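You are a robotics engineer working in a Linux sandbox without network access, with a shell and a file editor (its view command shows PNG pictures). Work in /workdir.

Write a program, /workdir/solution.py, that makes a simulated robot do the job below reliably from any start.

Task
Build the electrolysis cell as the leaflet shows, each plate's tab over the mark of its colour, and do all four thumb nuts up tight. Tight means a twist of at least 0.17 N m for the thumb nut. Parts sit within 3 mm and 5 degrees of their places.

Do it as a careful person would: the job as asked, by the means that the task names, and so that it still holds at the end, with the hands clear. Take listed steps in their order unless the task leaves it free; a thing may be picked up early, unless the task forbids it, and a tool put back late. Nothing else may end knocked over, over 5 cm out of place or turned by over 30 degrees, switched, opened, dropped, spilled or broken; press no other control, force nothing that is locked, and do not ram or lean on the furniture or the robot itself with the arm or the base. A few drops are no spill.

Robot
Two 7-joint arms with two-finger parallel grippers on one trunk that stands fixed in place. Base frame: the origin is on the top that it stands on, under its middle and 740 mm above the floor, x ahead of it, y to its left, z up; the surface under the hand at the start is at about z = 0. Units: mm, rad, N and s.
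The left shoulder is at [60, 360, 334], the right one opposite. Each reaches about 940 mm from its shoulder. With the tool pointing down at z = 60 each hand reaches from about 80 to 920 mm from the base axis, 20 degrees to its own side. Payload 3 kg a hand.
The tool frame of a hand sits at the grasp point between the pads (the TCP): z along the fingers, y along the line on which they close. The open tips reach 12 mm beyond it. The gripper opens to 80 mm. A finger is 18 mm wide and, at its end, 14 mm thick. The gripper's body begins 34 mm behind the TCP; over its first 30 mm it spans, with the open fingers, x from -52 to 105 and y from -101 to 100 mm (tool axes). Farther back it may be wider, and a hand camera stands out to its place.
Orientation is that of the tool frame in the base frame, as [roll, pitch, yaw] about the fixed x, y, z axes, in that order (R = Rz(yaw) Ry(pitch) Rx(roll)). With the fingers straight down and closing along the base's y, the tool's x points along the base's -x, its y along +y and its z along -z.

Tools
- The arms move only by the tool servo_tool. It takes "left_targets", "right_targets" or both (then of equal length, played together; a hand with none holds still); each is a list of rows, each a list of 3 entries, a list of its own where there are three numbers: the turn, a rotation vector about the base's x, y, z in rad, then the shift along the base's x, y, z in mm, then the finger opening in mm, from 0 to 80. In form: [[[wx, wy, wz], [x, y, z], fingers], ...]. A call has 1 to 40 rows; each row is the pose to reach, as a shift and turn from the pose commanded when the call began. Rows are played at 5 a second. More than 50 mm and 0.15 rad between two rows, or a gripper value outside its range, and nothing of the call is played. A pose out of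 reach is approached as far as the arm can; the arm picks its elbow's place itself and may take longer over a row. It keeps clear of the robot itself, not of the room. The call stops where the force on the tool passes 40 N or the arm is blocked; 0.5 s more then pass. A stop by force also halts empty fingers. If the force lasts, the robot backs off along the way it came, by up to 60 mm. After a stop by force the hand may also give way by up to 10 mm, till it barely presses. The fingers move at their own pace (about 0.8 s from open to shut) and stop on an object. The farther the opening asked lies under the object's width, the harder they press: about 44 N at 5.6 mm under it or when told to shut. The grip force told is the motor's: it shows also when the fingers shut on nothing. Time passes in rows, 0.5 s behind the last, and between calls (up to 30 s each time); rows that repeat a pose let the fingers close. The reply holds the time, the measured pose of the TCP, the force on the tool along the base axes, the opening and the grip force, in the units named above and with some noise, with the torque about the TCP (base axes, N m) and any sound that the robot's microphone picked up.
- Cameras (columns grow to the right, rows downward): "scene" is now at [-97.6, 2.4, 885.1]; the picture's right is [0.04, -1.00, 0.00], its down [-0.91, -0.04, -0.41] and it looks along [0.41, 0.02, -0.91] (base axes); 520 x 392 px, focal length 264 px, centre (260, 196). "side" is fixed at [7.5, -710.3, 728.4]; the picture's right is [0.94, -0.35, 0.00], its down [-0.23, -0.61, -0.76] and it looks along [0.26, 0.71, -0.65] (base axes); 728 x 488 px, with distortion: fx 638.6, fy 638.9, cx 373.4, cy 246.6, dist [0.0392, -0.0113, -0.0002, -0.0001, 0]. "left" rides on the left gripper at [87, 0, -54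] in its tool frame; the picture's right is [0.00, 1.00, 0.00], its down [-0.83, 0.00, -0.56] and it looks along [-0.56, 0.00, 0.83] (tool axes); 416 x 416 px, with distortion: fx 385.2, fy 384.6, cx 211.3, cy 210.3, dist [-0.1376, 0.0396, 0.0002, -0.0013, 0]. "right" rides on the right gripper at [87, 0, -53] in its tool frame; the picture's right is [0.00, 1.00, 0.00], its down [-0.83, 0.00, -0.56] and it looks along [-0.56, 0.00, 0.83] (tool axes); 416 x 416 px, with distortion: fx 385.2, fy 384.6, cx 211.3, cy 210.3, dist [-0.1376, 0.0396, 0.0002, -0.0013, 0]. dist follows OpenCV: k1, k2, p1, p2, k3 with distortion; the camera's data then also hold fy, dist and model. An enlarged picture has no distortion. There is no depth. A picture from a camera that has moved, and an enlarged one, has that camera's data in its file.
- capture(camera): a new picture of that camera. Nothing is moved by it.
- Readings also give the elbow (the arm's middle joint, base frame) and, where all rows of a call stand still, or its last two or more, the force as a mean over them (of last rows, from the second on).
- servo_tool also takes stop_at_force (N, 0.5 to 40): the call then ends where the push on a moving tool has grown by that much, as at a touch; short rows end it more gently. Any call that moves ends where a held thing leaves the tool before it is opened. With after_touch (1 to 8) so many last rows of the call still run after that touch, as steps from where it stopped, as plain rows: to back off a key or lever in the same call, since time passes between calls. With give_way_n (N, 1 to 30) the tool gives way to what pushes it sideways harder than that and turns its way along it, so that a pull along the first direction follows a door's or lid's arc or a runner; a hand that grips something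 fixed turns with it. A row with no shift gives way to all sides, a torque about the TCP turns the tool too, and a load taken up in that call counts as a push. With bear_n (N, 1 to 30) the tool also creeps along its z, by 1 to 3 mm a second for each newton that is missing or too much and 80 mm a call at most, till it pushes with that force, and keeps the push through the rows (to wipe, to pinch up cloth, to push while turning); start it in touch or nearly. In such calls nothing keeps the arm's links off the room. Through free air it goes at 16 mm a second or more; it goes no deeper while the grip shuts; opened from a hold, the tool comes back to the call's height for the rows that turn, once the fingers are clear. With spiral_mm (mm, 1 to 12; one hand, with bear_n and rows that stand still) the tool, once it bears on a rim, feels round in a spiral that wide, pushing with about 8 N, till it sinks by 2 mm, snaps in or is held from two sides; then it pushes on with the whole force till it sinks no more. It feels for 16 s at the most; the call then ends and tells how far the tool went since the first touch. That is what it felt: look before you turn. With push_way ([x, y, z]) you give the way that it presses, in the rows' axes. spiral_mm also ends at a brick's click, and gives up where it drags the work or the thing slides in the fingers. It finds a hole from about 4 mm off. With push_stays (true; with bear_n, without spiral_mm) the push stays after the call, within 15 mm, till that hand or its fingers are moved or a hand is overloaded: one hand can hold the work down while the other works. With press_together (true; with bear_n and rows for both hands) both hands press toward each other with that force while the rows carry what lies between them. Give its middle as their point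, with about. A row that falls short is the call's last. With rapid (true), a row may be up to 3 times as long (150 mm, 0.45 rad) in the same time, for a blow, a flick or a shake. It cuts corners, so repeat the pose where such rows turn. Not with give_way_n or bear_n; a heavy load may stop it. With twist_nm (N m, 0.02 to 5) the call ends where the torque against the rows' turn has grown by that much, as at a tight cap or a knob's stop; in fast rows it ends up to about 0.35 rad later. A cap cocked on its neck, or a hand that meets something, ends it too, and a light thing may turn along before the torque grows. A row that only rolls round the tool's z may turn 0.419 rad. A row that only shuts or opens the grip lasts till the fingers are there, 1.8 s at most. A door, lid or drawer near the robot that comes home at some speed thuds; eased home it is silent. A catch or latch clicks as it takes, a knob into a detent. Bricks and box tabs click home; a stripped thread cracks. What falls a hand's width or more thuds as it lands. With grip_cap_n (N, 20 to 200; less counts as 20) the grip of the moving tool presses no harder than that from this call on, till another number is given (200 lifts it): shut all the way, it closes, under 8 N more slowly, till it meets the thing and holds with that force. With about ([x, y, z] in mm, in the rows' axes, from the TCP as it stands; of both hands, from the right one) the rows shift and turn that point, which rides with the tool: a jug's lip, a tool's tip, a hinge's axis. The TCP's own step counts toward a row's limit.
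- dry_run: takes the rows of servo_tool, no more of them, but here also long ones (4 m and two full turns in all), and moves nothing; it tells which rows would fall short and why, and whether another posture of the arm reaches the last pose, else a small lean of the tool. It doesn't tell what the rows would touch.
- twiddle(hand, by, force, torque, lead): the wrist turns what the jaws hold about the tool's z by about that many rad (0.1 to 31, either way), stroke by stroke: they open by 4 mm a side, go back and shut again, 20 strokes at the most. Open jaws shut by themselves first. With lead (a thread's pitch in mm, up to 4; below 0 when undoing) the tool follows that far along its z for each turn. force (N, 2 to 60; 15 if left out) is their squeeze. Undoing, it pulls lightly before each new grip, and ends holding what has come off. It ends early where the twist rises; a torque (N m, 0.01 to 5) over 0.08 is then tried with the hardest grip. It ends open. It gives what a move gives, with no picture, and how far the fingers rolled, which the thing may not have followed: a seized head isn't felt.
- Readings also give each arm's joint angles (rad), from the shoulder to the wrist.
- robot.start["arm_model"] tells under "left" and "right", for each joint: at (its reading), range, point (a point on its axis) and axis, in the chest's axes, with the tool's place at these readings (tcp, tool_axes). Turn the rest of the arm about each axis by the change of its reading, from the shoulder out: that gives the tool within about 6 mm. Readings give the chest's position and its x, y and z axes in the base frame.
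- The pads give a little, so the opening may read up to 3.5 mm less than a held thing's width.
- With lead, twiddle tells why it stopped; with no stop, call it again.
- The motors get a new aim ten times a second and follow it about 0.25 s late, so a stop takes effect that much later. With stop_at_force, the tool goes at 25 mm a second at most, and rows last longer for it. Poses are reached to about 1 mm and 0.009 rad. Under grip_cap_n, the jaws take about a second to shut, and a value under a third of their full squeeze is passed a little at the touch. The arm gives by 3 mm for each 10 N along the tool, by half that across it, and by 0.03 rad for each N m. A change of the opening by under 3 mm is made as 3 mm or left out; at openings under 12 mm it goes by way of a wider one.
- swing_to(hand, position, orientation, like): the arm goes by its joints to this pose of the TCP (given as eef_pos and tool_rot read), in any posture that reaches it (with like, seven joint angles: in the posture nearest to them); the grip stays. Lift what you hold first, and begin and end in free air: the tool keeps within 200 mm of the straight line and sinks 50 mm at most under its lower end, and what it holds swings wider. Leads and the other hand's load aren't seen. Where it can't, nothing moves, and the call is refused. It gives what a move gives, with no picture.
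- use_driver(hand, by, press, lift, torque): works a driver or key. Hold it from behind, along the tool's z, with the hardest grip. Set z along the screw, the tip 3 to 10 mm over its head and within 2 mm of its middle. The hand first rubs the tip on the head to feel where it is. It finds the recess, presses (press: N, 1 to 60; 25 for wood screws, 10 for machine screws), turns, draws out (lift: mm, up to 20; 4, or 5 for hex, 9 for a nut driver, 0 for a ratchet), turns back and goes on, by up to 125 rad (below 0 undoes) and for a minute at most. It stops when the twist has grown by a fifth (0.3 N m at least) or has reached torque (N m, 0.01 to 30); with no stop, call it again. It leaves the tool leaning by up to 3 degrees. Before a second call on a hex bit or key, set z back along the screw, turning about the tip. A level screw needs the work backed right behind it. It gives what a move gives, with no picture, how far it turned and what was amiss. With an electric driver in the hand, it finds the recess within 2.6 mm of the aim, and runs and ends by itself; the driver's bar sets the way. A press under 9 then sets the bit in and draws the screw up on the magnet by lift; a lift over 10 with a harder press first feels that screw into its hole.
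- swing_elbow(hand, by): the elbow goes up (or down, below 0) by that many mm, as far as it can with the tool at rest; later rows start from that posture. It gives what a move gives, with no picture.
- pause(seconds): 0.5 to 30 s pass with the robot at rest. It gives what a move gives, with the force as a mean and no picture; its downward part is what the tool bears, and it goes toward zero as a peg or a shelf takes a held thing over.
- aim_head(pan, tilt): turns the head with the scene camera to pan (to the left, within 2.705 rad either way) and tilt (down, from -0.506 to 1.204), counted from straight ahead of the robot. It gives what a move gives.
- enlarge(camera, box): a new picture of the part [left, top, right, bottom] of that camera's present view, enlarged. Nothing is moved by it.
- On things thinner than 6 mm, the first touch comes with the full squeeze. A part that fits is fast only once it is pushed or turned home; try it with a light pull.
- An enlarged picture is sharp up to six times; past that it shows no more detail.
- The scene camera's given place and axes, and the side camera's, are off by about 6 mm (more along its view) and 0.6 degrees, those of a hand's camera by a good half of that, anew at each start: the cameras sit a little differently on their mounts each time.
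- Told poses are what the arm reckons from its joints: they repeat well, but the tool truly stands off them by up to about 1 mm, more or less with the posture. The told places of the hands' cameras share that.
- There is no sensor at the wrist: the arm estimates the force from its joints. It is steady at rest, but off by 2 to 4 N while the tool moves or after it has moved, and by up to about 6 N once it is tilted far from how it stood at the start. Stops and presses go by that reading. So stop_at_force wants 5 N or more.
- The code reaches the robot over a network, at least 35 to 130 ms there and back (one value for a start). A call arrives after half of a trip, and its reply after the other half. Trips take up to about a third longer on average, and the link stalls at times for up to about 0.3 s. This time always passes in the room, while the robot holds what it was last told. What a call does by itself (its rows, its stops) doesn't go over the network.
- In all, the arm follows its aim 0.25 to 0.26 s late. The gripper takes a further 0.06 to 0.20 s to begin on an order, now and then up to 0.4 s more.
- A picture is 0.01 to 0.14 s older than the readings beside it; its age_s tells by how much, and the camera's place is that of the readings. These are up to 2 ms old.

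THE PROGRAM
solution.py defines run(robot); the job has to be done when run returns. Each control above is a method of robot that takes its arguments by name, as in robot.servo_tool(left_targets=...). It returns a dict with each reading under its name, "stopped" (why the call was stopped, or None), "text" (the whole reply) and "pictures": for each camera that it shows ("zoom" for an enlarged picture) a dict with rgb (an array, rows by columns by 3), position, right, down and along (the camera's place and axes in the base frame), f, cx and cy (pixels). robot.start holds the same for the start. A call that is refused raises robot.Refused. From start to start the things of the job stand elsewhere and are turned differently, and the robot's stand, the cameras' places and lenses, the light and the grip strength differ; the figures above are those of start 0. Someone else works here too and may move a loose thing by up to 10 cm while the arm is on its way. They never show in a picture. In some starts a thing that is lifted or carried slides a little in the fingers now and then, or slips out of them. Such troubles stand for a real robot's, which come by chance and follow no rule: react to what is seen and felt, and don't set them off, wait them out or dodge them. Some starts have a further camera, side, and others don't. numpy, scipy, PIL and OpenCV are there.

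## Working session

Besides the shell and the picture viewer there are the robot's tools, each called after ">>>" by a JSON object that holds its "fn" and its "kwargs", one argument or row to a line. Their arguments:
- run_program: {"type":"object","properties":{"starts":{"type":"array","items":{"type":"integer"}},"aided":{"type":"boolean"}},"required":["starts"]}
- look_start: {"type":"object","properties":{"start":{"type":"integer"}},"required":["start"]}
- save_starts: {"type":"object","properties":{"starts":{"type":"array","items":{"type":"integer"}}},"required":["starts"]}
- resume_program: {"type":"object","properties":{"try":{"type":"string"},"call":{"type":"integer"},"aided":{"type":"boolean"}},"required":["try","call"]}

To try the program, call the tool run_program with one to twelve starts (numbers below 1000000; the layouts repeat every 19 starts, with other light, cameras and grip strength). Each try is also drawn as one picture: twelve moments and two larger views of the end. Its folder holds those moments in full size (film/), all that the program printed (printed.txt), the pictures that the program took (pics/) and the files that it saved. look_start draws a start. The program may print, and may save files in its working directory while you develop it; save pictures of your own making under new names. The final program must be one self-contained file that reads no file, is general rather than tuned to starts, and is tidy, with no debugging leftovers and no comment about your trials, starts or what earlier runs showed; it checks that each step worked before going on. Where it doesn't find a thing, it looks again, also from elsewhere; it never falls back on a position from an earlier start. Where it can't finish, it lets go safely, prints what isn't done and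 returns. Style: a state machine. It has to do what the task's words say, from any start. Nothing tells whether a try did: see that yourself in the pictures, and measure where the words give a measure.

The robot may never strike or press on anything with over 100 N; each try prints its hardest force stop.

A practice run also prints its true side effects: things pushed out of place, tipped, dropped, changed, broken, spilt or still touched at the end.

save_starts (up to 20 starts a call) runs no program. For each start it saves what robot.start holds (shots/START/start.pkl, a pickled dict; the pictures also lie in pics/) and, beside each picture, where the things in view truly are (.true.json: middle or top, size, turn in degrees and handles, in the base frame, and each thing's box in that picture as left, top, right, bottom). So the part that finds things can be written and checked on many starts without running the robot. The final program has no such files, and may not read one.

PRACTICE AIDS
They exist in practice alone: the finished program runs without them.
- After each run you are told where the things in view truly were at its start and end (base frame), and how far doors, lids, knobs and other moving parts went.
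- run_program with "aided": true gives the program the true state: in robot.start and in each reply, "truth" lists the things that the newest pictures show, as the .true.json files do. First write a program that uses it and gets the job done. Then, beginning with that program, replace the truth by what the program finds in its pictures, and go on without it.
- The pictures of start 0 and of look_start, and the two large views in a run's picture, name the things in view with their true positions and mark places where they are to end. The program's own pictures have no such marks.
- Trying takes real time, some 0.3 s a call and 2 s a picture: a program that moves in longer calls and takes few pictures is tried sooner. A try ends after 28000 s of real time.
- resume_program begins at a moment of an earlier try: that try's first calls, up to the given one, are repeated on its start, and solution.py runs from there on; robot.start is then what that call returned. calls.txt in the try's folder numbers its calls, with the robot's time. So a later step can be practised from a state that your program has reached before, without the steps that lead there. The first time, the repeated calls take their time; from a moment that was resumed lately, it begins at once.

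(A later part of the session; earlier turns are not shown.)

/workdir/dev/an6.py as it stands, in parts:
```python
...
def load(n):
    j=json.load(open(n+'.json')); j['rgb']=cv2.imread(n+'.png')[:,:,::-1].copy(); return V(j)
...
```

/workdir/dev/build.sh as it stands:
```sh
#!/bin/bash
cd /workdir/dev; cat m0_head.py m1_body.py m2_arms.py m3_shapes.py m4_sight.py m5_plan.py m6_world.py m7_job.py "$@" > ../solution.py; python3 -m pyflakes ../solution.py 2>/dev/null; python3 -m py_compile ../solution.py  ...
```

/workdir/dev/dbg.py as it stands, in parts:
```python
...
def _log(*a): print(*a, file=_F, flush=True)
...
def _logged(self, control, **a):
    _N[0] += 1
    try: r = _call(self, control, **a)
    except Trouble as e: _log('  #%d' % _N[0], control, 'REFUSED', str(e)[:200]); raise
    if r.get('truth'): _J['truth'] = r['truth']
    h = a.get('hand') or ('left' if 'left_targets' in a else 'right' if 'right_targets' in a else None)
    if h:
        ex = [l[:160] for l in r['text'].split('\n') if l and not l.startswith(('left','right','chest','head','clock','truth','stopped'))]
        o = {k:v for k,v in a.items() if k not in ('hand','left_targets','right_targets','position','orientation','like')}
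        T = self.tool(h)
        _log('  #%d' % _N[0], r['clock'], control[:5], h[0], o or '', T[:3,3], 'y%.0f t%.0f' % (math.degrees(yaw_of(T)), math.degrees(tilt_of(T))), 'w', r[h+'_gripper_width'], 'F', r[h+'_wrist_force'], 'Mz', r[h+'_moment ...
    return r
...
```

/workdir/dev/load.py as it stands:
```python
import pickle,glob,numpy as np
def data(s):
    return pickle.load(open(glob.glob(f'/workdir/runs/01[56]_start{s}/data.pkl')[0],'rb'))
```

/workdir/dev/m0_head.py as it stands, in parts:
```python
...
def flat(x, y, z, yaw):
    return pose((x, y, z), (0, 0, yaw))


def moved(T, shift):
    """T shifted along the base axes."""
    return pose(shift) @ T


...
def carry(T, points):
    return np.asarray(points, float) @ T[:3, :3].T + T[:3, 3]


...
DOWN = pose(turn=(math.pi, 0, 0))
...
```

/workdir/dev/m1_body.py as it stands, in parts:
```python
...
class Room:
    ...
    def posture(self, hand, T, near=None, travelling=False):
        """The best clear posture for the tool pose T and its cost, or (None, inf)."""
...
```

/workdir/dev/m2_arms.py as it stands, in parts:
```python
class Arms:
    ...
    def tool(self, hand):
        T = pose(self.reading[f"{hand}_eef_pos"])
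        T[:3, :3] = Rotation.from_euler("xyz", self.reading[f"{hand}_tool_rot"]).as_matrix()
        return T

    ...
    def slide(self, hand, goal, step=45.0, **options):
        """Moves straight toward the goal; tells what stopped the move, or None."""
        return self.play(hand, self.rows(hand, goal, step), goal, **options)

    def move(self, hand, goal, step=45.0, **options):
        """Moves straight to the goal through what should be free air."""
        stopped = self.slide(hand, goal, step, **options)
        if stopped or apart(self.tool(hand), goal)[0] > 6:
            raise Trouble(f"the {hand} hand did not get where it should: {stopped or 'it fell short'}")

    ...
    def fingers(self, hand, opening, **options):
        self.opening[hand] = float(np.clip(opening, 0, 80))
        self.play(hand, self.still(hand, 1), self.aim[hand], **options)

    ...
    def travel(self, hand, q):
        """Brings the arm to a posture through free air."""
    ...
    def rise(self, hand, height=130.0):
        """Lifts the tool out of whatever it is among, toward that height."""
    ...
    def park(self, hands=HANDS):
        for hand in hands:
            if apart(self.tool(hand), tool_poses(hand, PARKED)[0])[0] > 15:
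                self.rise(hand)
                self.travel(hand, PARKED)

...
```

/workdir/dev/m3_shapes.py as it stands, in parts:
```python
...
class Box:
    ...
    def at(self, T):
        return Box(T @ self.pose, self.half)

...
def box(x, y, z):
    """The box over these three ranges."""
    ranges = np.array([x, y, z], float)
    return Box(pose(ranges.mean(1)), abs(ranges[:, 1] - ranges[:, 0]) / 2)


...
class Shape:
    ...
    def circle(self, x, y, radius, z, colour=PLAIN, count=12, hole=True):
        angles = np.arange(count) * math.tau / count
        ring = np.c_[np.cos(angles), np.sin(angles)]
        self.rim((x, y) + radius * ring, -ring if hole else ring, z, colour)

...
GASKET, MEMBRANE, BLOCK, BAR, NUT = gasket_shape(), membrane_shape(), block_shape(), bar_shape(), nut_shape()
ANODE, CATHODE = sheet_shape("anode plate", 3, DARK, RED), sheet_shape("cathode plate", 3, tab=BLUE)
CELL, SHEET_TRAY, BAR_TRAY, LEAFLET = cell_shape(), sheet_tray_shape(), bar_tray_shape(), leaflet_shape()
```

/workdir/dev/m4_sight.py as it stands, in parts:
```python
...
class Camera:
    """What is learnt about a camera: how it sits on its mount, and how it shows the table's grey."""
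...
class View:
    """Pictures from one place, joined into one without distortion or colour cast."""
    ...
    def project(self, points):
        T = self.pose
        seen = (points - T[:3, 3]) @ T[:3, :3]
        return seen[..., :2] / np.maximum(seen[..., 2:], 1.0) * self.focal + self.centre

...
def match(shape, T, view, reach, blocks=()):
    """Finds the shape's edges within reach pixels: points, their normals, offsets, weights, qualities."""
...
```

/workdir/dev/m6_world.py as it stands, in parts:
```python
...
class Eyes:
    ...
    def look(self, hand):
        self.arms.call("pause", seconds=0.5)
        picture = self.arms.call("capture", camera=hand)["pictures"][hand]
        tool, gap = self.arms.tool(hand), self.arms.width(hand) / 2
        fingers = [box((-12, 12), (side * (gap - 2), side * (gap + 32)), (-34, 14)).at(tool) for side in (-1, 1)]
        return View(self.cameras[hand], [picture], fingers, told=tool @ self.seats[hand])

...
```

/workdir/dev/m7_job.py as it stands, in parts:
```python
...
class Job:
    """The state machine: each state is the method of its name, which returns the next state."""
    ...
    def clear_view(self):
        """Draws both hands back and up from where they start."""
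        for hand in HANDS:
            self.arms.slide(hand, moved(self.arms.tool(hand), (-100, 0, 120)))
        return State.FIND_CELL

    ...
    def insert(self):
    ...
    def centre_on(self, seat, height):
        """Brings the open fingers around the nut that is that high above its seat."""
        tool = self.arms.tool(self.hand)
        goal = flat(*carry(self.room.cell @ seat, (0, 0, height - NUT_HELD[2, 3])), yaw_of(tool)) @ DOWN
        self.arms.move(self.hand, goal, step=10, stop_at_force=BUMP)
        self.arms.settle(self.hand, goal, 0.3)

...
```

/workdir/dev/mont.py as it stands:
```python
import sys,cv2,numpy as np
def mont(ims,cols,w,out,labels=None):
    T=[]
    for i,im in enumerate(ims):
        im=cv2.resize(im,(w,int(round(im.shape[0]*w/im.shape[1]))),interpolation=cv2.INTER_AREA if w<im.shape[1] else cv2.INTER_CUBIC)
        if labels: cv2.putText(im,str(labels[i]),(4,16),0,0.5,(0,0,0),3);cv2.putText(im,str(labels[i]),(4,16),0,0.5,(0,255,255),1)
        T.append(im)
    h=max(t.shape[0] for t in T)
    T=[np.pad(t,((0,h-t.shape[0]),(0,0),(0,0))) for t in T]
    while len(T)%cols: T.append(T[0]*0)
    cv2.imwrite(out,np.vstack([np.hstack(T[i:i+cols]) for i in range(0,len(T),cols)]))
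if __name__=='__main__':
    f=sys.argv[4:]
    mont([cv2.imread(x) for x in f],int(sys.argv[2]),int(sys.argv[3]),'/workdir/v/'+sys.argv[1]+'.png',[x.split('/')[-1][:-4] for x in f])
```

```bash
cd /workdir; grep -A400 -m1 "^CHOOSE membrane" runs/020_start4/log.txt | cut -c1-180 | grep -v "tray\|leaflet\|look" | head -150
```

```text
CHOOSE membrane frame 2
   plan left (439.9 450.9 16.8 y91 t180) c2.7 w56.0 o66 floor part (439.9 450.9 6.0 y91 t0) held None cpu0
APPROACH membrane frame 2
  #107 139.2 swing r  [300.3 120.1 229. ] y-42 t1 w 64.3 F [1.0, 0.6, -0.2] Mz -0.08  
  #108 141.5 swing r  [ 432.1 -245.3  822.5] y-112 t34 w 64.3 F [-1.0, 0.9, 0.9] Mz -0.27  
  #109 144.1 swing l  [527.8 472.2 197.2] y91 t0 w 79.9 F [0.2, 0.2, 0.1] Mz 0.12  
  #110 145.4 swing l  [440.1 451.  126.6] y91 t0 w 79.9 F [0.4, 0.0, 0.0] Mz 0.18  
    locate membrane frame (441.0 455.1 5.0 y90 t1) 0.84  err[ 0.  -0.9 -1. ] tt0
  #113 148.3 servo l  [440.  450.9 126.6] y91 t0 w 66.0 F [0.2, 0.3, 0.1] Mz 0.16  
  #114 149.5 servo l  [440.7 455.5  61.9] y90 t0 w 66.0 F [0.1, 0.3, -0.2] Mz 0.17  
    locate membrane frame (441.2 455.6 5.4 y90 t0) 0.82  err[ 0.2 -0.4 -0.6] tt0
   plan left (441.2 456.1 16.7 y90 t180) c0.4 w56.0 o66 floor part (441.2 456.1 6.0 y90 t0) held None cpu1
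GRIP membrane frame 2
  #117 152.1 servo l  [440.4 455.8  51.7] y90 t0 w 66.0 F [0.0, 0.2, -0.8] Mz 0.16  
  #118 153.6 servo l {'stop_at_force': 8.0} [441.2 456.1  30.3] y90 t0 w 66.0 F [0.1, 0.1, -0.5] Mz 0.12  
  #119 156.1 servo l {'stop_at_force': 5.0} [441.4 456.   16.4] y90 t0 w 66.0 F [0.4, -1.0, 2.4] Mz 0.09 stopped in row 9 (left hand): the force on the tool changed by as much 
  #120 157.1 servo l {'grip_cap_n': 20} [439.7 455.9  16.5] y90 t0 w 61.9 F [0.4, -0.7, -0.1] Mz 0.06 stopped in row 1 (left hand): the force on the tool passed its limit a ['stops
TROUBLE grip the fingers do not hold the membrane frame
RECOVER membrane frame 2
  #121 158.4 servo l  [439.7 455.9  16.4] y90 t0 w 64.9 F [0.2, -0.5, -0.2] Mz 0.05  ['stops so far: 1, the hardest at 40 N']
  #122 159.7 servo l  [439.5 455.6  51.1] y90 t0 w 64.9 F [0.1, 0.0, -0.5] Mz 0.03  ['stops so far: 1, the hardest at 40 N']
  #123 161.0 servo l  [439.7 454.9 130.5] y90 t0 w 64.9 F [0.4, 0.9, 0.3] Mz 0.02  ['stops so far: 1, the hardest at 40 N']
CHOOSE membrane frame 2
   plan left (441.2 456.1 16.7 y90 t180) c0.4 w56.0 o66 floor part None held None cpu0
SURVEY membrane frame 2
  #124 162.4 swing l  [527.1 476.5 200.2] y90 t0 w 64.9 F [0.6, -0.2, 0.0] Mz 0.01  ['stops so far: 1, the hardest at 40 N']
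  #125 165.7 swing l  [432.7 244.3 821.2] y112 t34 w 64.9 F [-0.2, 0.2, 0.1] Mz -0.13  ['stops so far: 1, the hardest at 40 N']
    search membrane frame (461.2 470.2 -33.1 y-89 t2) 0.85  err[ 20.2  14.2 -39.1] tt0
    search membrane frame (413.3 -74.4 14.6 y-90 t27) 0.33  err[ -27.7 -530.4    8.6] tt0
    search membrane frame (234.9 6.0 17.0 y45 t34) 0.22  err[-206.1 -450.    11. ] tt0
CHOOSE membrane frame 2
   plan left (437.9 451.0 16.7 y-89 t180) c2.8 w56.0 o66 floor part (437.9 451.0 6.0 y-89 t0) held None cpu1
APPROACH membrane frame 2
  #134 173.9 swing l  [438.5 451.5 216.5] y-89 t0 w 64.9 F [0.7, 0.3, -0.3] Mz -0.08  ['stops so far: 1, the hardest at 40 N']
  #135 175.2 swing l  [438.5 451.  126.7] y-89 t0 w 64.9 F [-0.1, 1.0, -1.6] Mz 0.17  ['stops so far: 1, the hardest at 40 N']
    locate membrane frame (440.7 456.6 4.8 y-90 t1) 0.83  err[-0.3  0.6 -1.2] tt0
  #138 178.1 servo l  [438.3 451.  126.8] y-89 t0 w 64.9 F [0.0, 1.1, -1.7] Mz 0.17  ['stops so far: 1, the hardest at 40 N']
  #139 179.3 servo l  [440.  455.7  61.2] y-89 t0 w 64.9 F [0.0, -0.2, -0.2] Mz 0.11  ['stops so far: 1, the hardest at 40 N']
    locate membrane frame (440.6 456.0 5.5 y-90 t0) 0.80  err[-0.4  0.  -0.5] tt0
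   plan left (440.7 455.6 16.8 y-90 t180) c0.3 w56.0 o66 floor part (440.7 455.6 6.1 y-90 t0) held None cpu1
GRIP membrane frame 2
  #142 182.0 servo l  [440.9 455.5  52.2] y-89 t0 w 64.9 F [-0.2, -0.1, -0.6] Mz 0.15  ['stops so far: 1, the hardest at 40 N']
  #143 183.5 servo l {'stop_at_force': 8.0} [440.3 455.5  30.4] y-89 t0 w 64.9 F [0.3, 0.0, -0.3] Mz 0.08  ['stops so far: 1, the hardest at 40 N']
  #144 186.3 servo l {'stop_at_force': 5.0} [440.5 455.6  16. ] y-90 t0 w 64.9 F [-0.1, 0.2, -0.1] Mz -0.04 stopped in row 9 (left hand): the force on the tool changed by as much [
  #145 188.0 servo l {'grip_cap_n': 20} [440.4 455.7  16. ] y-90 t0 w 55.1 F [-0.1, 0.3, -0.6] Mz -0.02  ['stops so far: 1, the hardest at 40 N']
  #146 189.4 servo l  [440.1 455.6  61.6] y-90 t0 w 55.1 F [0.3, 1.0, -1.4] Mz 0.08  ['stops so far: 1, the hardest at 40 N']
  #147 190.7 servo l  [440.3 455.6 127.1] y-89 t0 w 55.1 F [-0.5, -0.4, -1.3] Mz 0.05  ['stops so far: 1, the hardest at 40 N']
CARRY membrane frame 2
    best_fit membrane frame (440.1 456.3 116.7 y-89 t2) 0.61  err[-0.9  0.3 -0.3] tt1
  #150 194.8 swing l  [300.2 120.6 139. ] y137 t1 w 55.1 F [1.1, 0.4, -0.1] Mz 0.04  ['stops so far: 1, the hardest at 40 N']
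   plan left (300.0 121.1 49.4 y137 t179) c0.4 w56.0 o0  part (440.7 455.6 6.1 y-90 t0) held (-0.6 0.4 10.2 y-1 t179) cpu0
ALIGN membrane frame 2
    best_fit membrane frame (300.5 120.5 128.7 y138 t0) 0.61  err[ 0.5  0.5 -0.3] tt1
    best_fit cell base (300.6 121.3 0.0 y138 t0) 0.72  err[-0.4  0.3  0. ] tt0
  #153 197.4 servo l  [299.9 121.2 104.8] y137 t1 w 55.1 F [0.5, -0.3, -0.3] Mz 0.05  ['stops so far: 1, the hardest at 40 N']
  #154 199.1 servo l {'stop_at_force': 8.0} [299.8 121.9  79.6] y137 t1 w 55.1 F [-0.7, 0.3, -0.2] Mz 0.09  ['stops so far: 1, the hardest at 40 N']
    best_fit membrane frame (300.1 121.9 69.5 y138 t0) 0.62  err[ 0.1 -0.1  0.5] tt1
    best_fit cell base (300.3 121.6 0.1 y138 t0) 0.72  err[-0.7  0.6  0.1] tt0
   plan left (299.8 121.5 49.1 y137 t179) c-1.4 w56.0 o0  part (440.7 455.6 6.1 y-90 t0) held (-0.5 0.4 10.3 y-0 t179) cpu1
INSERT membrane frame 2
  #157 201.5 servo l  [300.  121.5  76. ] y137 t1 w 55.1 F [-0.5, 0.5, 0.2] Mz 0.07  ['stops so far: 1, the hardest at 40 N']
  #158 202.5 servo l  [299.7 121.7  75.1] y137 t1 w 55.1 F [-0.2, 0.0, -0.2] Mz 0.08  ['stops so far: 1, the hardest at 40 N']
  #159 205.1 servo l {'stop_at_force': 12.0} [300.3 121.1  48.7] y137 t1 w 55.1 F [-0.3, 1.0, 4.3] Mz 0.13  ['stops so far: 1, the hardest at 40 N']
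  #160 206.2 servo l  [300.1 121.9  47.5] y137 t2 w 64.3 F [0.1, 0.5, 1.2] Mz 0.14  ['stops so far: 1, the hardest at 40 N']
  #161 207.4 servo l  [299.8 121.9  72.2] y137 t2 w 64.3 F [0.0, 0.0, -0.8] Mz 0.05  ['stops so far: 1, the hardest at 40 N']
  #162 208.7 servo l  [299.4 121.9 139. ] y137 t1 w 64.3 F [0.7, 0.3, -0.3] Mz 0.05  ['stops so far: 1, the hardest at 40 N']
CHECK membrane frame 2
    best_fit cell base (300.5 121.5 0.0 y138 t0) 0.76  err[-0.5  0.5  0. ] tt0
    best_fit membrane frame (301.0 121.1 37.3 y137 t1) 0.83  err[ 0.   0.1 -0.7] tt0
CHOOSE cathode plate 3
   plan right (286.2 313.7 17.1 y-92 t179) c13.2 w51.4 o61 floor part (286.2 313.8 18.8 y-92 t27) held None cpu2
APPROACH cathode plate 3
  #165 214.9 swing l  [432.4 244.9 822.1] y112 t34 w 64.3 F [-0.4, 0.2, 0.4] Mz -0.03  ['stops so far: 1, the hardest at 40 N']
  #166 217.3 swing r  [263.1 246.4 256.8] y-93 t1 w 64.3 F [1.7, 0.3, 1.2] Mz 0.05  ['stops so far: 1, the hardest at 40 N']
  #167 218.8 swing r  [285.8 313.  127.6] y-92 t1 w 64.3 F [0.7, 0.2, -1.7] Mz 0.21  ['stops so far: 1, the hardest at 40 N']
    locate cathode plate (286.6 315.3 15.9 y-92 t27) 0.71  err[ 0.1  1.4 -3.1] tt27
  #170 222.9 servo r  [286.1 313.1 127.2] y-92 t1 w 61.2 F [0.5, 0.4, -1.0] Mz 0.23  ['stops so far: 1, the hardest at 40 N']
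  #171 224.2 servo r  [286.8 314.1  62.4] y-92 t1 w 61.2 F [0.0, -0.3, 0.2] Mz 0.01  ['stops so far: 1, the hardest at 40 N']
    locate cathode plate (286.4 314.9 17.4 y-92 t27) 0.76  err[-0.   0.9 -1.6] tt27
   plan right (286.4 313.8 17.0 y-92 t179) c11.3 w51.3 o61 floor part (286.4 313.8 18.5 y-92 t27) held None cpu3
GRIP cathode plate 3
  #174 227.9 servo r  [286.6 314.   51.5] y-92 t0 w 61.2 F [1.3, 1.1, 0.8] Mz 0.05  ['stops so far: 1, the hardest at 40 N']
  #175 229.4 servo r {'stop_at_force': 8.0} [286.5 313.6  30.3] y-92 t0 w 61.2 F [-0.3, -0.9, -0.5] Mz 0.17  ['stops so far: 1, the hardest at 40 N']
  #176 230.2 servo r  [286.5 313.7  30.5] y-92 t0 w 61.2 F [-0.3, -0.9, -0.4] Mz 0.19  ['stops so far: 1, the hardest at 40 N']
  #177 232.8 servo r {'stop_at_force': 5.0} [286.4 313.9  16.5] y-92 t0 w 61.2 F [-1.1, -1.0, 0.6] Mz 0.07 stopped in row 9 (right hand): the force on the tool changed by as muc ['
  #178 235.4 servo r {'grip_cap_n': 20} [288.3 315.1  22.5] y-92 t0 w 10.2 F [1.0, -0.8, 9.3] Mz -0.18  ['stops so far: 1, the hardest at 40 N']
TROUBLE grip the fingers do not hold the cathode plate
RECOVER cathode plate 3
  #179 237.1 servo r  [287.9 314.8  22.5] y-92 t0 w 58.8 F [-0.7, -1.0, -0.4] Mz -0.19  ['stops so far: 1, the hardest at 40 N']
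  #180 238.3 servo r  [286.  313.1  50.8] y-92 t1 w 58.8 F [-0.5, -0.5, -1.0] Mz -0.05  ['stops so far: 1, the hardest at 40 N']
  #181 239.5 servo r  [285.4 312.8 123.8] y-92 t1 w 58.8 F [1.6, 1.1, -1.0] Mz 0.02  ['stops so far: 1, the hardest at 40 N']
CHOOSE cathode plate 3
   plan right (286.4 313.8 17.0 y-92 t179) c11.3 w51.3 o61 floor part None held None cpu0
SURVEY cathode plate 3
  #182 241.0 swing r  [263.7 246.5 253.6] y-92 t1 w 58.8 F [0.7, 2.0, -1.2] Mz -0.01  ['stops so far: 1, the hardest at 40 N']
  #183 244.1 swing r  [ 432.6 -243.7  821.3] y-112 t34 w 58.8 F [-0.3, 0.4, -0.1] Mz -0.06  ['stops so far: 1, the hardest at 40 N']
    search cathode plate (299.1 319.1 -2.2 y-96 t27) 0.79  err[ 10.6   4.2 -20.2] tt25
    search cathode plate (304.1 129.6 3.3 y135 t22) 0.52  err[  15.7 -185.3  -14.7] tt25
    search cathode plate (460.6 -158.8 -9.2 y163 t23) 0.47  err[ 172.2 -473.7  -27.2] tt25
CHOOSE cathode plate 3
   plan right (290.0 311.2 17.0 y84 t179) c13.4 w51.4 o61 floor part (290.0 311.2 18.7 y-96 t27) held None cpu2
APPROACH cathode plate 3
  #192 254.0 swing r  [266.5 244.3 256.9] y84 t1 w 58.8 F [0.4, 0.8, -0.1] Mz 0.02  ['stops so far: 1, the hardest at 40 N']
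  #193 255.5 swing r  [289.3 310.7 127.3] y84 t1 w 58.8 F [0.3, -0.1, 0.2] Mz -0.01  ['stops so far: 1, the hardest at 40 N']
    locate cathode plate (288.0 313.5 15.1 y-97 t26) 0.80  err[-0.5 -1.4 -2.9] tt25
  #196 259.8 servo r  [289.6 310.8 127.2] y84 t1 w 61.9 F [0.5, 0.0, -0.1] Mz -0.01  ['stops so far: 1, the hardest at 40 N']
  #197 261.0 servo r  [287.2 306.9  62. ] y83 t1 w 61.9 F [0.8, -0.4, -0.1] Mz 0.08  ['stops so far: 1, the hardest at 40 N']
    locate cathode plate (287.9 313.0 16.0 y-97 t25) 0.71  err[-0.5 -1.9 -2. ] tt25
   plan right (287.2 306.5 16.8 y83 t179) c11.3 w52.1 o62 floor part (288.1 314.5 17.6 y-97 t25) held None cpu3
GRIP cathode plate 3
  #200 264.9 servo r  [287.9 306.2  51.6] y83 t1 w 61.9 F [0.6, -0.7, -0.3] Mz 0.05  ['stops so far: 1, the hardest at 40 N']
  #201 266.4 servo r {'stop_at_force': 8.0} [287.  306.3  30.2] y83 t1 w 61.9 F [0.8, 0.4, -0.6] Mz 0.19  ['stops so far: 1, the hardest at 40 N']
  #202 267.2 servo r  [286.9 306.3  30.4] y83 t1 w 61.9 F [0.8, 0.3, -0.5] Mz 0.19  ['stops so far: 1, the hardest at 40 N']
  #203 269.7 servo r {'stop_at_force': 5.0} [287.6 306.7  16.4] y83 t1 w 61.9 F [-1.6, 0.3, 0.0] Mz 0.26 stopped in row 9 (right hand): the force on the tool changed by as muc ['st
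  #204 272.5 servo r {'grip_cap_n': 20} [288.3 308.3  22.3] y83 t1 w 22.4 F [1.3, 1.8, 9.7] Mz 0.12  ['stops so far: 1, the hardest at 40 N']
TROUBLE grip the fingers do not hold the cathode plate
RECOVER cathode plate 3
  #205 274.2 servo r  [288.2 308.2  22.4] y83 t1 w 60.2 F [-1.2, -0.1, -1.2] Mz 0.06  ['stops so far: 1, the hardest at 40 N']
  #206 275.4 servo r  [287.3 305.8  51. ] y83 t1 w 60.2 F [0.0, 0.9, 1.0] Mz 0.04  ['stops so far: 1, the hardest at 40 N']
  #207 276.6 servo r  [288.  306.4 124.3] y83 t1 w 60.2 F [-0.8, 0.6, -0.4] Mz 0.0  ['stops so far: 1, the hardest at 40 N']
CHOOSE cathode plate 3
   plan right (287.2 306.5 16.8 y83 t179) c11.3 w52.1 o62 floor part None held None cpu0
SURVEY cathode plate 3
  #208 278.1 swing r  [265.8 240.5 254. ] y83 t1 w 60.2 F [0.8, -0.7, -0.1] Mz 0.07  ['stops so far: 1, the hardest at 40 N']
  #209 282.3 swing r  [ 431.9 -244.5  822.1] y-111 t34 w 60.2 F [-0.4, 1.8, 1.2] Mz -0.26  ['stops so far: 1, the hardest at 40 N']
    search cathode plate (298.0 317.5 0.7 y-99 t24) 0.78  err[  8.1   3.6 -16.3] tt22
    search cathode plate (368.9 -131.4 21.5 y-78 t23) 0.45  err[  79.  -445.3    4.5] tt22
    search cathode plate (460.8 -156.2 -10.3 y165 t21) 0.44  err[ 171.  -470.1  -27.3] tt22
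CHOOSE cathode plate 3
   plan right (290.6 311.3 19.5 y-100 t160) c13.7 w52.5 o62 floor part (290.6 311.3 17.8 y-99 t24) held None cpu2
APPROACH cathode plate 3
  #218 290.5 swing r  [268.3 244.5 260.2] y-100 t20 w 60.2 F [1.4, -1.7, 0.4] Mz 0.01  ['stops so far: 1, the hardest at 40 N']
  #219 292.1 swing r  [291.1 310.1 129.5] y-100 t20 w 60.2 F [1.1, 0.0, 2.0] Mz 0.14  ['stops so far: 1, the hardest at 40 N']
    locate cathode plate (289.5 314.8 14.6 y-99 t23) 0.79  err[-0.4  0.9 -2.4] tt22
  #222 296.3 servo r  [291.2 310.2 129.8] y-100 t20 w 63.2 F [1.1, -0.1, 1.9] Mz 0.14  ['stops so far: 1, the hardest at 40 N']
  #223 297.7 servo r  [286.5 297.8  65. ] y-99 t27 w 63.2 F [1.5, 0.3, -1.6] Mz 0.1  ['stops so far: 1, the hardest at 40 N']
    locate cathode plate (289.4 314.7 14.9 y-99 t22) 0.69  err[-0.5  0.8 -2.1] tt22
   plan right (287.9 305.8 19.5 y-100 t160) c11.7 w53.3 o63 floor part (289.2 313.4 17.2 y-99 t22) held None cpu3
GRIP cathode plate 3
  #226 302.2 servo r  [286.9 306.3  54.2] y-100 t20 w 63.2 F [1.3, -0.6, -1.0] Mz 0.06  ['stops so far: 1, the hardest at 40 N']
  #227 304.4 servo r {'stop_at_force': 8.0} [287.4 306.2  34.1] y-100 t20 w 63.2 F [0.2, 0.5, -0.5] Mz 0.19  ['stops so far: 1, the hardest at 40 N']
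  #228 305.2 servo r  [287.4 306.2  33.9] y-100 t20 w 63.2 F [0.3, 0.6, -0.4] Mz 0.18  ['stops so far: 1, the hardest at 40 N']
  #229 306.1 servo r  [288.4 306.2  33.8] y-100 t20 w 63.2 F [-1.1, 1.8, 0.1] Mz 0.25  ['stops so far: 1, the hardest at 40 N']
  #230 307.1 servo r  [288.4 306.3  33.8] y-100 t20 w 63.2 F [-1.1, 1.5, 0.1] Mz 0.25  ['stops so far: 1, the hardest at 40 N']
  #231 307.9 servo r  [288.4 306.3  33.8] y-100 t20 w 63.2 F [-1.2, 1.7, 0.2] Mz 0.26  ['stops so far: 1, the hardest at 40 N']
  #232 310.6 servo r {'stop_at_force': 5.0} [287.9 305.3  18.9] y-100 t20 w 63.2 F [-0.1, 0.4, 1.3] Mz -0.02 stopped in row 9 (right hand): the force on the tool changed by as muc 
  #233 313.6 servo r {'grip_cap_n': 20} [288.7 309.1  27.6] y-101 t19 w 21.1 F [0.1, -6.2, 17.1] Mz -0.09  ['stops so far: 1, the hardest at 40 N']
TROUBLE grip the fingers do not hold the cathode plate
RECOVER cathode plate 3
  #234 316.4 servo r  [288.9 310.4  30.1] y-100 t19 w 61.5 F [1.2, -0.8, -0.3] Mz -0.06  ['stops so far: 1, the hardest at 40 N']
```

```bash
cd /workdir; sed -i "s/l.startswith(('left','right','chest','head','clock','truth','stopped'))/l.startswith(('left','right','chest','head','clock','truth','stop'))/" dev/dbg.py
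cat > dev/lib.py <<'E'
import sys,glob,pickle; sys.path.insert(0,'/workdir/dev')
from load import *
from mont import mont
for _f in ('m0_head','m1_body','m2_arms','m3_shapes','m4_sight','m5_plan','m6_world','m7_job'):
    exec(compile(open(f'/workdir/dev/{_f}.py').read(),_f,'exec'))
np.set_printoptions(precision=2,suppress=True,linewidth=200)
NAMES={'cell gasket':GASKET,'anode plate':ANODE,'cathode plate':CATHODE,'membrane frame':MEMBRANE,'top cell block':BLOCK,'clamp bar':BAR,'thumb nut':NUT,'cell base':CELL}
SH={s.name:s for s in (GASKET,ANODE,CATHODE,MEMBRANE,BLOCK,BAR,NUT,CELL,SHEET_TRAY,BAR_TRAY,LEAFLET)}
def tpose(t):
    T=flat(*t['centre'],math.radians(t['yaw'])); n=t['name']
    if 'anode' in n: T=T@flat(12,0,0,math.pi)
    if 'cathode' in n: T=T@flat(-12,0,0,0)
    if 'bar' in n: T=T@flat(0,0,0,math.pi/2)
    if 'base' in n: T[2,3]=0
    if n=='leaflet': T=T@flat(0,-96.5,-133,math.pi/2)
    return T
def fingers_at(tool,w): return [box((-12,12),(s*(w/2-2),s*(w/2+32)),(-34,14)).at(tool) for s in(-1,1)]
def draw(v,items,k=2,blocks=()):
    im=cv2.resize(np.uint8(np.clip(v.rgb[:,:,::-1],0,255)),None,fx=k,fy=k,interpolation=cv2.INTER_CUBIC)
    for sh,T in items:
        if T is None: continue
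        p,n,o,w,q=match(sh,T,v,2.0,blocks)
        for u,g in zip(v.project(carry(T,p)),q/(1+o**4)):
            cv2.circle(im,tuple(int(x) for x in np.round(((u+.5)*k-.5)*8)),9,(0,255,0) if g>.4 else (255,0,255),-1,cv2.LINE_AA,3)
    return im
_C={}
def views(run):
    if run not in _C: _C.clear(); _C[run]=pickle.load(open(glob.glob(f'/workdir/runs/*{run}/views.pkl')[0],'rb'))
    return _C[run]
def view(run,i):
    d=views(run)[i]; v=View.__new__(View); v.camera=Camera(); v.camera.mount=d['mount']
    v.rgb=np.float32(d['rgb']); v.told,v.focal,v.centre,v.grain,v.layers=d['told'],d['focal'],d['centre'],d['grain'],{}
    v.known=np.unpackbits(d['known'])[:v.rgb.shape[0]*v.rgb.shape[1]].reshape(v.rgb.shape[:2])>0
    v.blocks=fingers_at(d['tool'],d['width']); v.d=d
    return v
E
cat > dev/sv.py <<'E'
# sv.py run:look[:what] ...   what: p part, c cell, f fixtures, h held, l loose
from lib import *
ims=[];lab=[]
cols=int(sys.argv[1]); W=int(sys.argv[2])
for a in sys.argv[3:]:
    r,i,*w=a.split(':'); w=''.join(w); v=view(r,int(i)); d=v.d; it=[]
    if 'p' in w and d['part']: it.append((SH[d['part'][0]],d['part'][1]))
    if 'h' in w and d['held'] is not None: it.append((SH[d['part'][0]],d['tool']@d['held']))
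    if 'c' in w: it.append((CELL,d['cell']))
    if 'f' in w: it+=[(SH[n],T) for n,T in d['fixtures']]
    if 'l' in w: it+=[(SH[n],T) for n,T in d['loose']]
    ims.append(draw(v,it)); lab.append(a+' '+d['state'])
mont(ims,cols,W,'/workdir/v/a.png',lab)
E
grep -n "look\|^[A-Z]" runs/020_start4/log.txt | sed -n 58,85p | tr '\n' ';'; echo; grep -A8 -m1 "^ALIGN thumb" runs/020_start9/log.txt | cut -c1-150;  grep -A12 -m1 "^ALIGN thumb" runs/020_start16/log.txt | cut -c1-150; grep -A4 "^CHECK top" runs/020_*/log.txt | cut -c1-150
```

```text
238:INSERT membrane frame 2;245:CHECK membrane frame 2;246:  look 27 l;249:CHOOSE cathode plate 3;251:APPROACH cathode plate 3;255:  look 28 r;260:  look 29 r;264:GRIP cathode plate 3;270:TROUBLE grip the fingers do not hold the cathode plate;271:RECOVER cathode plate 3;275:CHOOSE cathode plate 3;277:SURVEY cathode plate 3;283:CHOOSE cathode plate 3;285:APPROACH cathode plate 3;288:  look 30 r;293:  look 31 r;297:GRIP cathode plate 3;303:TROUBLE grip the fingers do not hold the cathode plate;304:RECOVER cathode plate 3;308:CHOOSE cathode plate 3;310:SURVEY cathode plate 3;316:CHOOSE cathode plate 3;318:APPROACH cathode plate 3;321:  look 32 r;326:  look 33 r;330:GRIP cathode plate 3;339:TROUBLE grip the fingers do not hold the cathode plate;340:RECOVER cathode plate 3;
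ALIGN thumb nut 8
  look 63 r
    best_fit thumb nut (137.6 82.1 169.9 y21 t1) 0.56  err[1.6 1.1 0.9] tt0
    best_fit cell base (158.8 123.6 0.0 y-175 t0) 0.44  err[-0.2 -0.4  0. ] tt0
    locate cell base (242.7 94.3 -8.1 y-174 t0) 0.37  err[ 83.7 -29.7  -8.1] tt0
    fit cell base (244.2 95.6 -0.0 y-176 t0) 0.16  err[ 85.2 -28.4  -0. ] tt0
TROUBLE align the cell is not where it was
RECOVER thumb nut 8
CARRY thumb nut 8
ALIGN thumb nut 8
  look 59 r
    best_fit thumb nut (226.7 86.1 169.4 y31 t1) 0.64  err[0.7 0.1 0.4] tt0
    best_fit cell base (269.3 108.0 0.0 y151 t0) 0.72  err[0.3 0.  0. ] tt0
  #318 393.6 servo r  [226.5  85.5 128. ] y31 t0 w 21.4 F [-1.5, -0.3, -0.1] Mz 0.13  
  #319 395.1 servo r {'stop_at_force': 8.0} [226.6  85.8 102.6] y31 t0 w 21.4 F [-0.8, 0.8, 0.9] Mz 0.22  
  look 60 r
    best_fit thumb nut (226.9 85.8 94.2 y31 t1) 0.63  err[-0.1 -0.2  0.2] tt0
    best_fit cell base (274.3 113.4 -0.0 y153 t0) 0.17  err[ 5.3  5.4 -0. ] tt0
    locate cell base (239.9 29.1 0.8 y136 t0) 0.14  err[-29.1 -78.9   0.8] tt0
    fit cell base (241.3 28.8 -0.0 y139 t0) 0.08  err[-27.7 -79.2  -0. ] tt0
TROUBLE align the cell is not where it was
RECOVER thumb nut 8
runs/020_start12/log.txt:CHECK top block 5
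runs/020_start12/log.txt-  look 44 r
runs/020_start12/log.txt-    best_fit cell base (306.2 14.9 0.0 y-91 t0) 0.73  err[0.2 0.9 0. ] tt0
runs/020_start12/log.txt-    best_fit top block (306.1 15.1 54.5 y-91 t0) 0.38  err[ 0.1  0.1 -0.5] tt0
runs/020_start12/log.txt-CHOOSE clamp bar 6
--
runs/020_start16/log.txt:CHECK top block 5
runs/020_start16/log.txt-  look 43 r
runs/020_start16/log.txt-    best_fit cell base (269.3 107.7 -0.0 y151 t0) 0.66  err[ 0.3 -0.3 -0. ] tt0
runs/020_start16/log.txt-    best_fit top block (269.5 108.0 54.6 y-30 t0) 0.26  err[-0.5 -0.  -0.4] tt0
runs/020_start16/log.txt-CHOOSE clamp bar 6
--
runs/020_start6/log.txt:CHECK top block 5
runs/020_start6/log.txt-  look 44 l
runs/020_start6/log.txt-    best_fit cell base (365.5 -6.5 -0.0 y6 t0) 0.78  err[-0.5  0.5 -0. ] tt0
runs/020_start6/log.txt-    best_fit top block (365.8 -7.2 54.6 y6 t0) 0.27  err[-0.2 -0.2 -0.4] tt0
runs/020_start6/log.txt-CHOOSE clamp bar 6
--
runs/020_start9/log.txt:CHECK top block 5
runs/020_start9/log.txt-  look 45 l
runs/020_start9/log.txt-    best_fit cell base (158.5 123.7 -0.0 y-174 t0) 0.78  err[-0.5 -0.3 -0. ] tt0
runs/020_start9/log.txt-    best_fit top block (158.4 123.4 54.1 y-174 t1) 0.41  err[ 0.4  0.4 -0.9] tt0
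runs/020_start9/log.txt-CHOOSE clamp bar 6
```

```bash
cd /workdir; python3 dev/sv.py 3 560 020_start4:28:lf 020_start4:29:p 020_start9:63:ch 020_start16:59:ch 020_start16:60:ch 020_start6:44:pc
```

```text
(no output)
```

View /workdir/v/a.png

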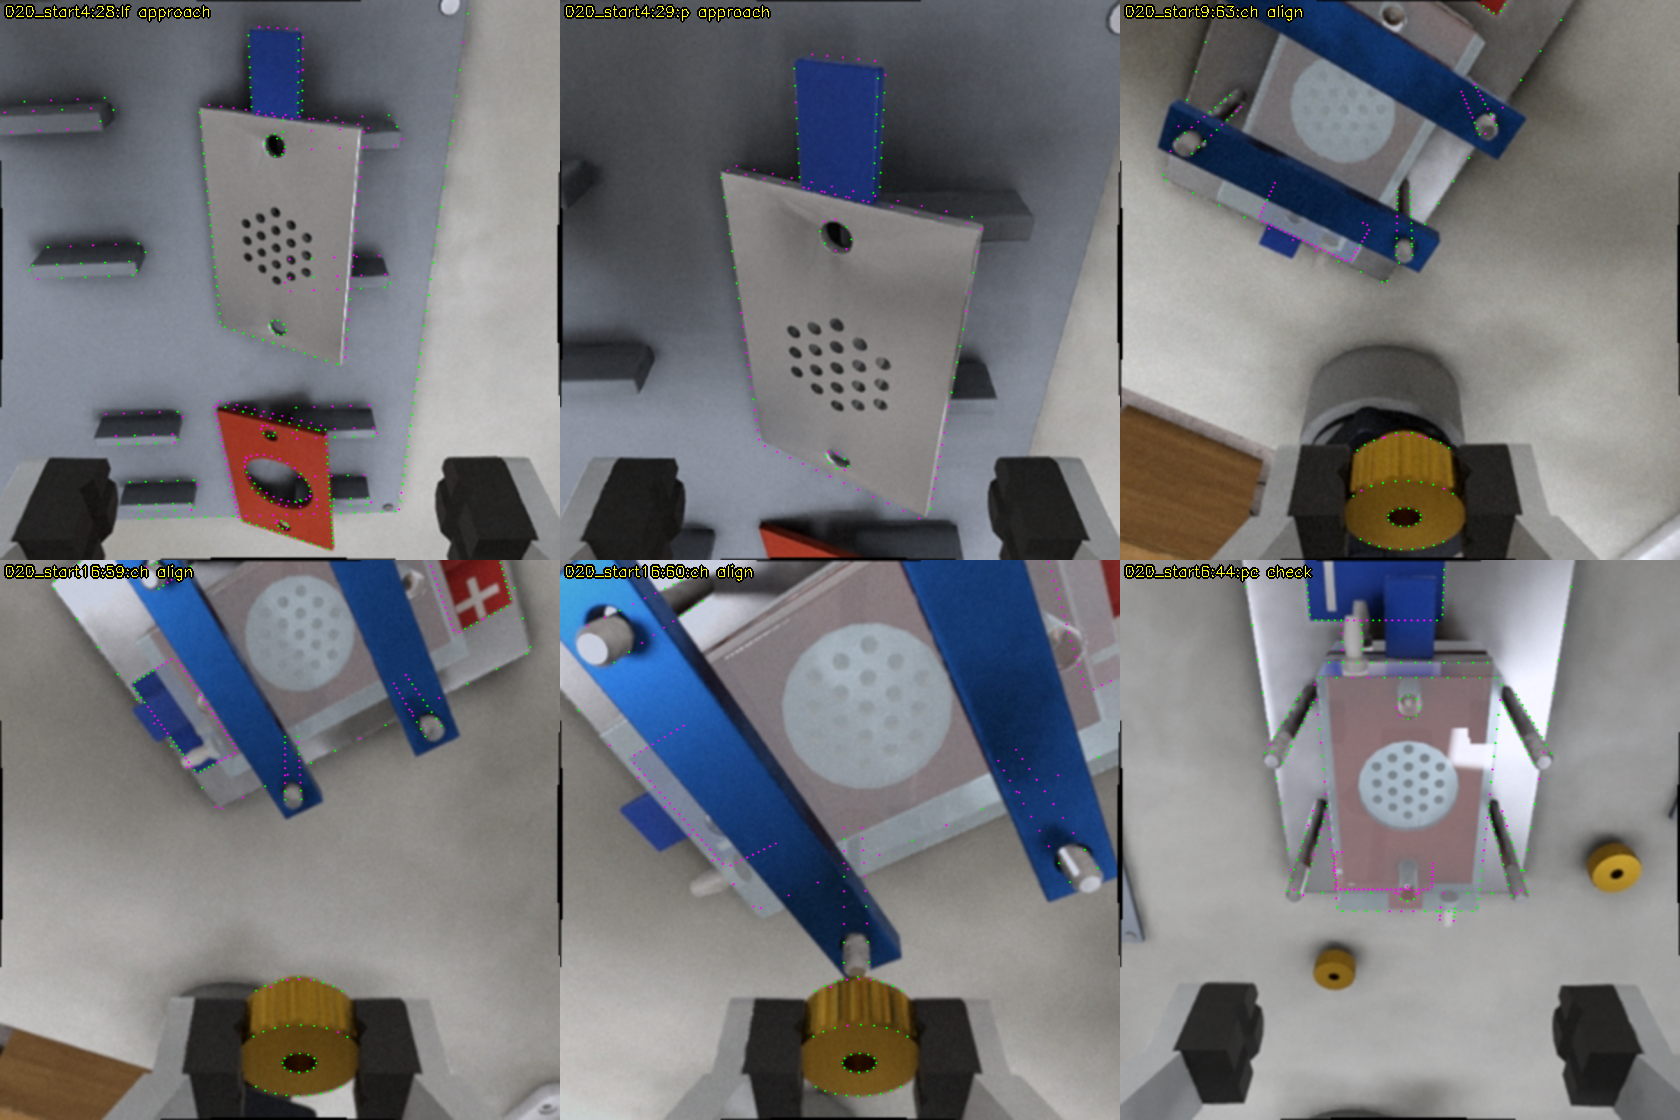

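```bash
cd /workdir; sed -i 's/height - NUT_HELD\[2, 3\]/height + NUT_HELD[2, 3]/' dev/m7_job.py
cat > dev/x1.py <<'E'
def run(robot):
    job = _J['job'] = Job(robot); _J['truth'] = robot.start.get('truth', []); _J['state']='x'; A=job.arms; room=job.room
    tr = {t['name']:t for t in robot.start['truth']}
    room.leaflet=job.world.leaflet.pose=flat(535,36,0,0); room.cell=flat(301,121,0,2.4)
    def truth(name,near):
        t=min([t for t in _J['truth'] if t['name']==name],key=lambda t:math.dist(t['centre'][:2],near)); _log('   T',t['centre'],t['yaw'],t['tilt'],t['foot_top_z'])
    try:
        job.clear_view(); A.park(); h='left'
        for name,P,mode in (('cathode plate',flat(286.5,314,0,math.radians(-92)),0),('cell gasket',flat(293,455,0,math.radians(-87)),1)):
            # low side is +x in the base
            G=P@flat(0,0,17,0)@DOWN
            if room.posture(h,G)[0] is None: G=P@flat(0,0,17,math.pi)@DOWN
            if mode==1: G=moved(G,(-9,0,0))
            A.travel(h,room.posture(h,moved(G,(0,0,110)))[0]); A.fingers(h,64 if mode==0 else 80)
            A.move(h,moved(G,(0,0,14)),step=20); job.eyes.look(h); truth(name,P[:2,3])
            A.slide(h,moved(G,(0,0,-3)),step=2,stop_at_force=5); A.slide(h,moved(A.tool(h),(0,0,.7)))
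            for w in ((57,53,49,45,41) if mode==0 else (72,66,60)):
                A.fingers(h,w,grip_cap_n=20); job.eyes.look(h); truth(name,P[:2,3])
            if mode==1: A.fingers(h,0); job.eyes.look(h); truth(name,P[:2,3])
            A.slide(h,moved(A.tool(h),(0,0,30)),step=10); job.eyes.look(h); truth(name,P[:2,3])
            A.slide(h,moved(A.tool(h),(0,0,-27)),step=10,stop_at_force=6); A.fingers(h,70); A.rise(h)
    except Exception: _log(traceback.format_exc())
    finally: pickle.dump(_VIEWS, open('views.pkl', 'wb'))
E
dev/build.sh dbg.py x1.py
```

```text
2034 ../solution.py
```

>>> {"fn": "run_program", "kwargs": {
  "starts": [4],
  "aided": true
}}

```text
start 4: the program ran to its end; ended at 8 s after 4 calls; force stops 0; side effects: none; picture: runs/021_start4/film.png
truly, at the start (base frame, mm): cell base middle [301.0, 121.0, 40.0], turned 138.0 degrees; cell gasket middle [293.0, 455.0, 16.0], turned -87.0 degrees; anode plate middle [370.0, 308.0, 20.0], turned -94.0 degrees; membrane frame middle [441.0, 456.0, 6.0], turned -90.0 degrees; cathode plate middle [286.0, 302.0, 19.0], turned -92.0 degrees; cell gasket middle [451.0, 294.0, 20.0], turned -90.0 degrees; top cell block middle [469.0, 141.0, 9.0], turned -78.0 degrees; clamp bar middle [434.0, -140.0, 15.0], turned -91.0 degrees; clamp bar middle [412.0, -185.0, 18.0], turned -88.0 degrees; thumb nut middle [182.0, -226.0, 8.0], turned 40.0 degrees; thumb nut middle [122.0, -71.0, 8.0], turned 172.0 degrees; thumb nut middle [236.0, -3.0, 8.0], turned 1.0 degrees; thumb nut middle [422.0, -75.0, 12.0], turned 29.0 degrees; leaflet middle [632.0, 36.0, 133.0], turned -90.0 degrees
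truly, at the end (base frame, mm): cell base middle [301.0, 121.0, 40.0], turned 138.0 degrees; cell gasket middle [293.0, 455.0, 16.0], turned -87.0 degrees; anode plate middle [370.0, 308.0, 20.0], turned -94.0 degrees; membrane frame middle [441.0, 456.0, 6.0], turned -90.0 degrees; cathode plate middle [286.0, 302.0, 19.0], turned -92.0 degrees; cell gasket middle [451.0, 294.0, 20.0], turned -90.0 degrees; top cell block middle [469.0, 141.0, 9.0], turned -78.0 degrees; clamp bar middle [434.0, -140.0, 15.0], turned -91.0 degrees; clamp bar middle [412.0, -185.0, 18.0], turned -88.0 degrees; thumb nut middle [182.0, -226.0, 8.0], turned 40.0 degrees; thumb nut middle [122.0, -71.0, 8.0], turned 172.0 degrees; thumb nut middle [236.0, -3.0, 8.0], turned 1.0 degrees; thumb nut middle [422.0, -75.0, 12.0], turned 29.0 degrees
```

```bash
cd /workdir; cut -c1-170 runs/021_start4/log.txt | tail -n +6; python3 dev/sv.py 4 420 $(for i in 0 1 2 3 4 5 6 8 9 10 11 12; do echo 021_start4:$i; done)
```

```text
Traceback (most recent call last):
  File "solution.py", line 2025, in run
    A.travel(h,room.posture(h,moved(G,(0,0,110)))[0]); A.fingers(h,64 if mode==0 else 80)
    ~~~~~~~~^^^^^^^^^^^^^^^^^^^^^^^^^^^^^^^^^^^^^^^^^
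  File "solution.py", line 441, in travel
    goal, barred = tool_poses(hand, q)[0], []
                   ~~~~~~~~~~^^^^^^^^^
  File "solution.py", line 145, in tool_poses
    return MIRROR[hand] @ link_frames(q)[:, 7] @ MIRROR[hand]
                          ~~~~~~~~~~~^^^
  File "solution.py", line 136, in link_frames
    q = np.atleast_2d(q) * JOINT_SIGN + JOINT_ZERO
        ~~~~~~~~~~~~~~~~~^~~~~~~~~~~~
TypeError: unsupported operand type(s) for *: 'NoneType' and 'float'
Traceback (most recent call last):
  File "/workdir/dev/sv.py", line 6, in <module>
    r,i,*w=a.split(':'); w=''.join(w); v=view(r,int(i)); d=v.d; it=[]
                                         ~~~~^^^^^^^^^^
  File "/workdir/dev/lib.py", line 31, in view
    d=views(run)[i]; v=View.__new__(View); v.camera=Camera(); v.camera.mount=d['mount']
      ~~~~~~~~~~^^^
IndexError: list index out of range
```

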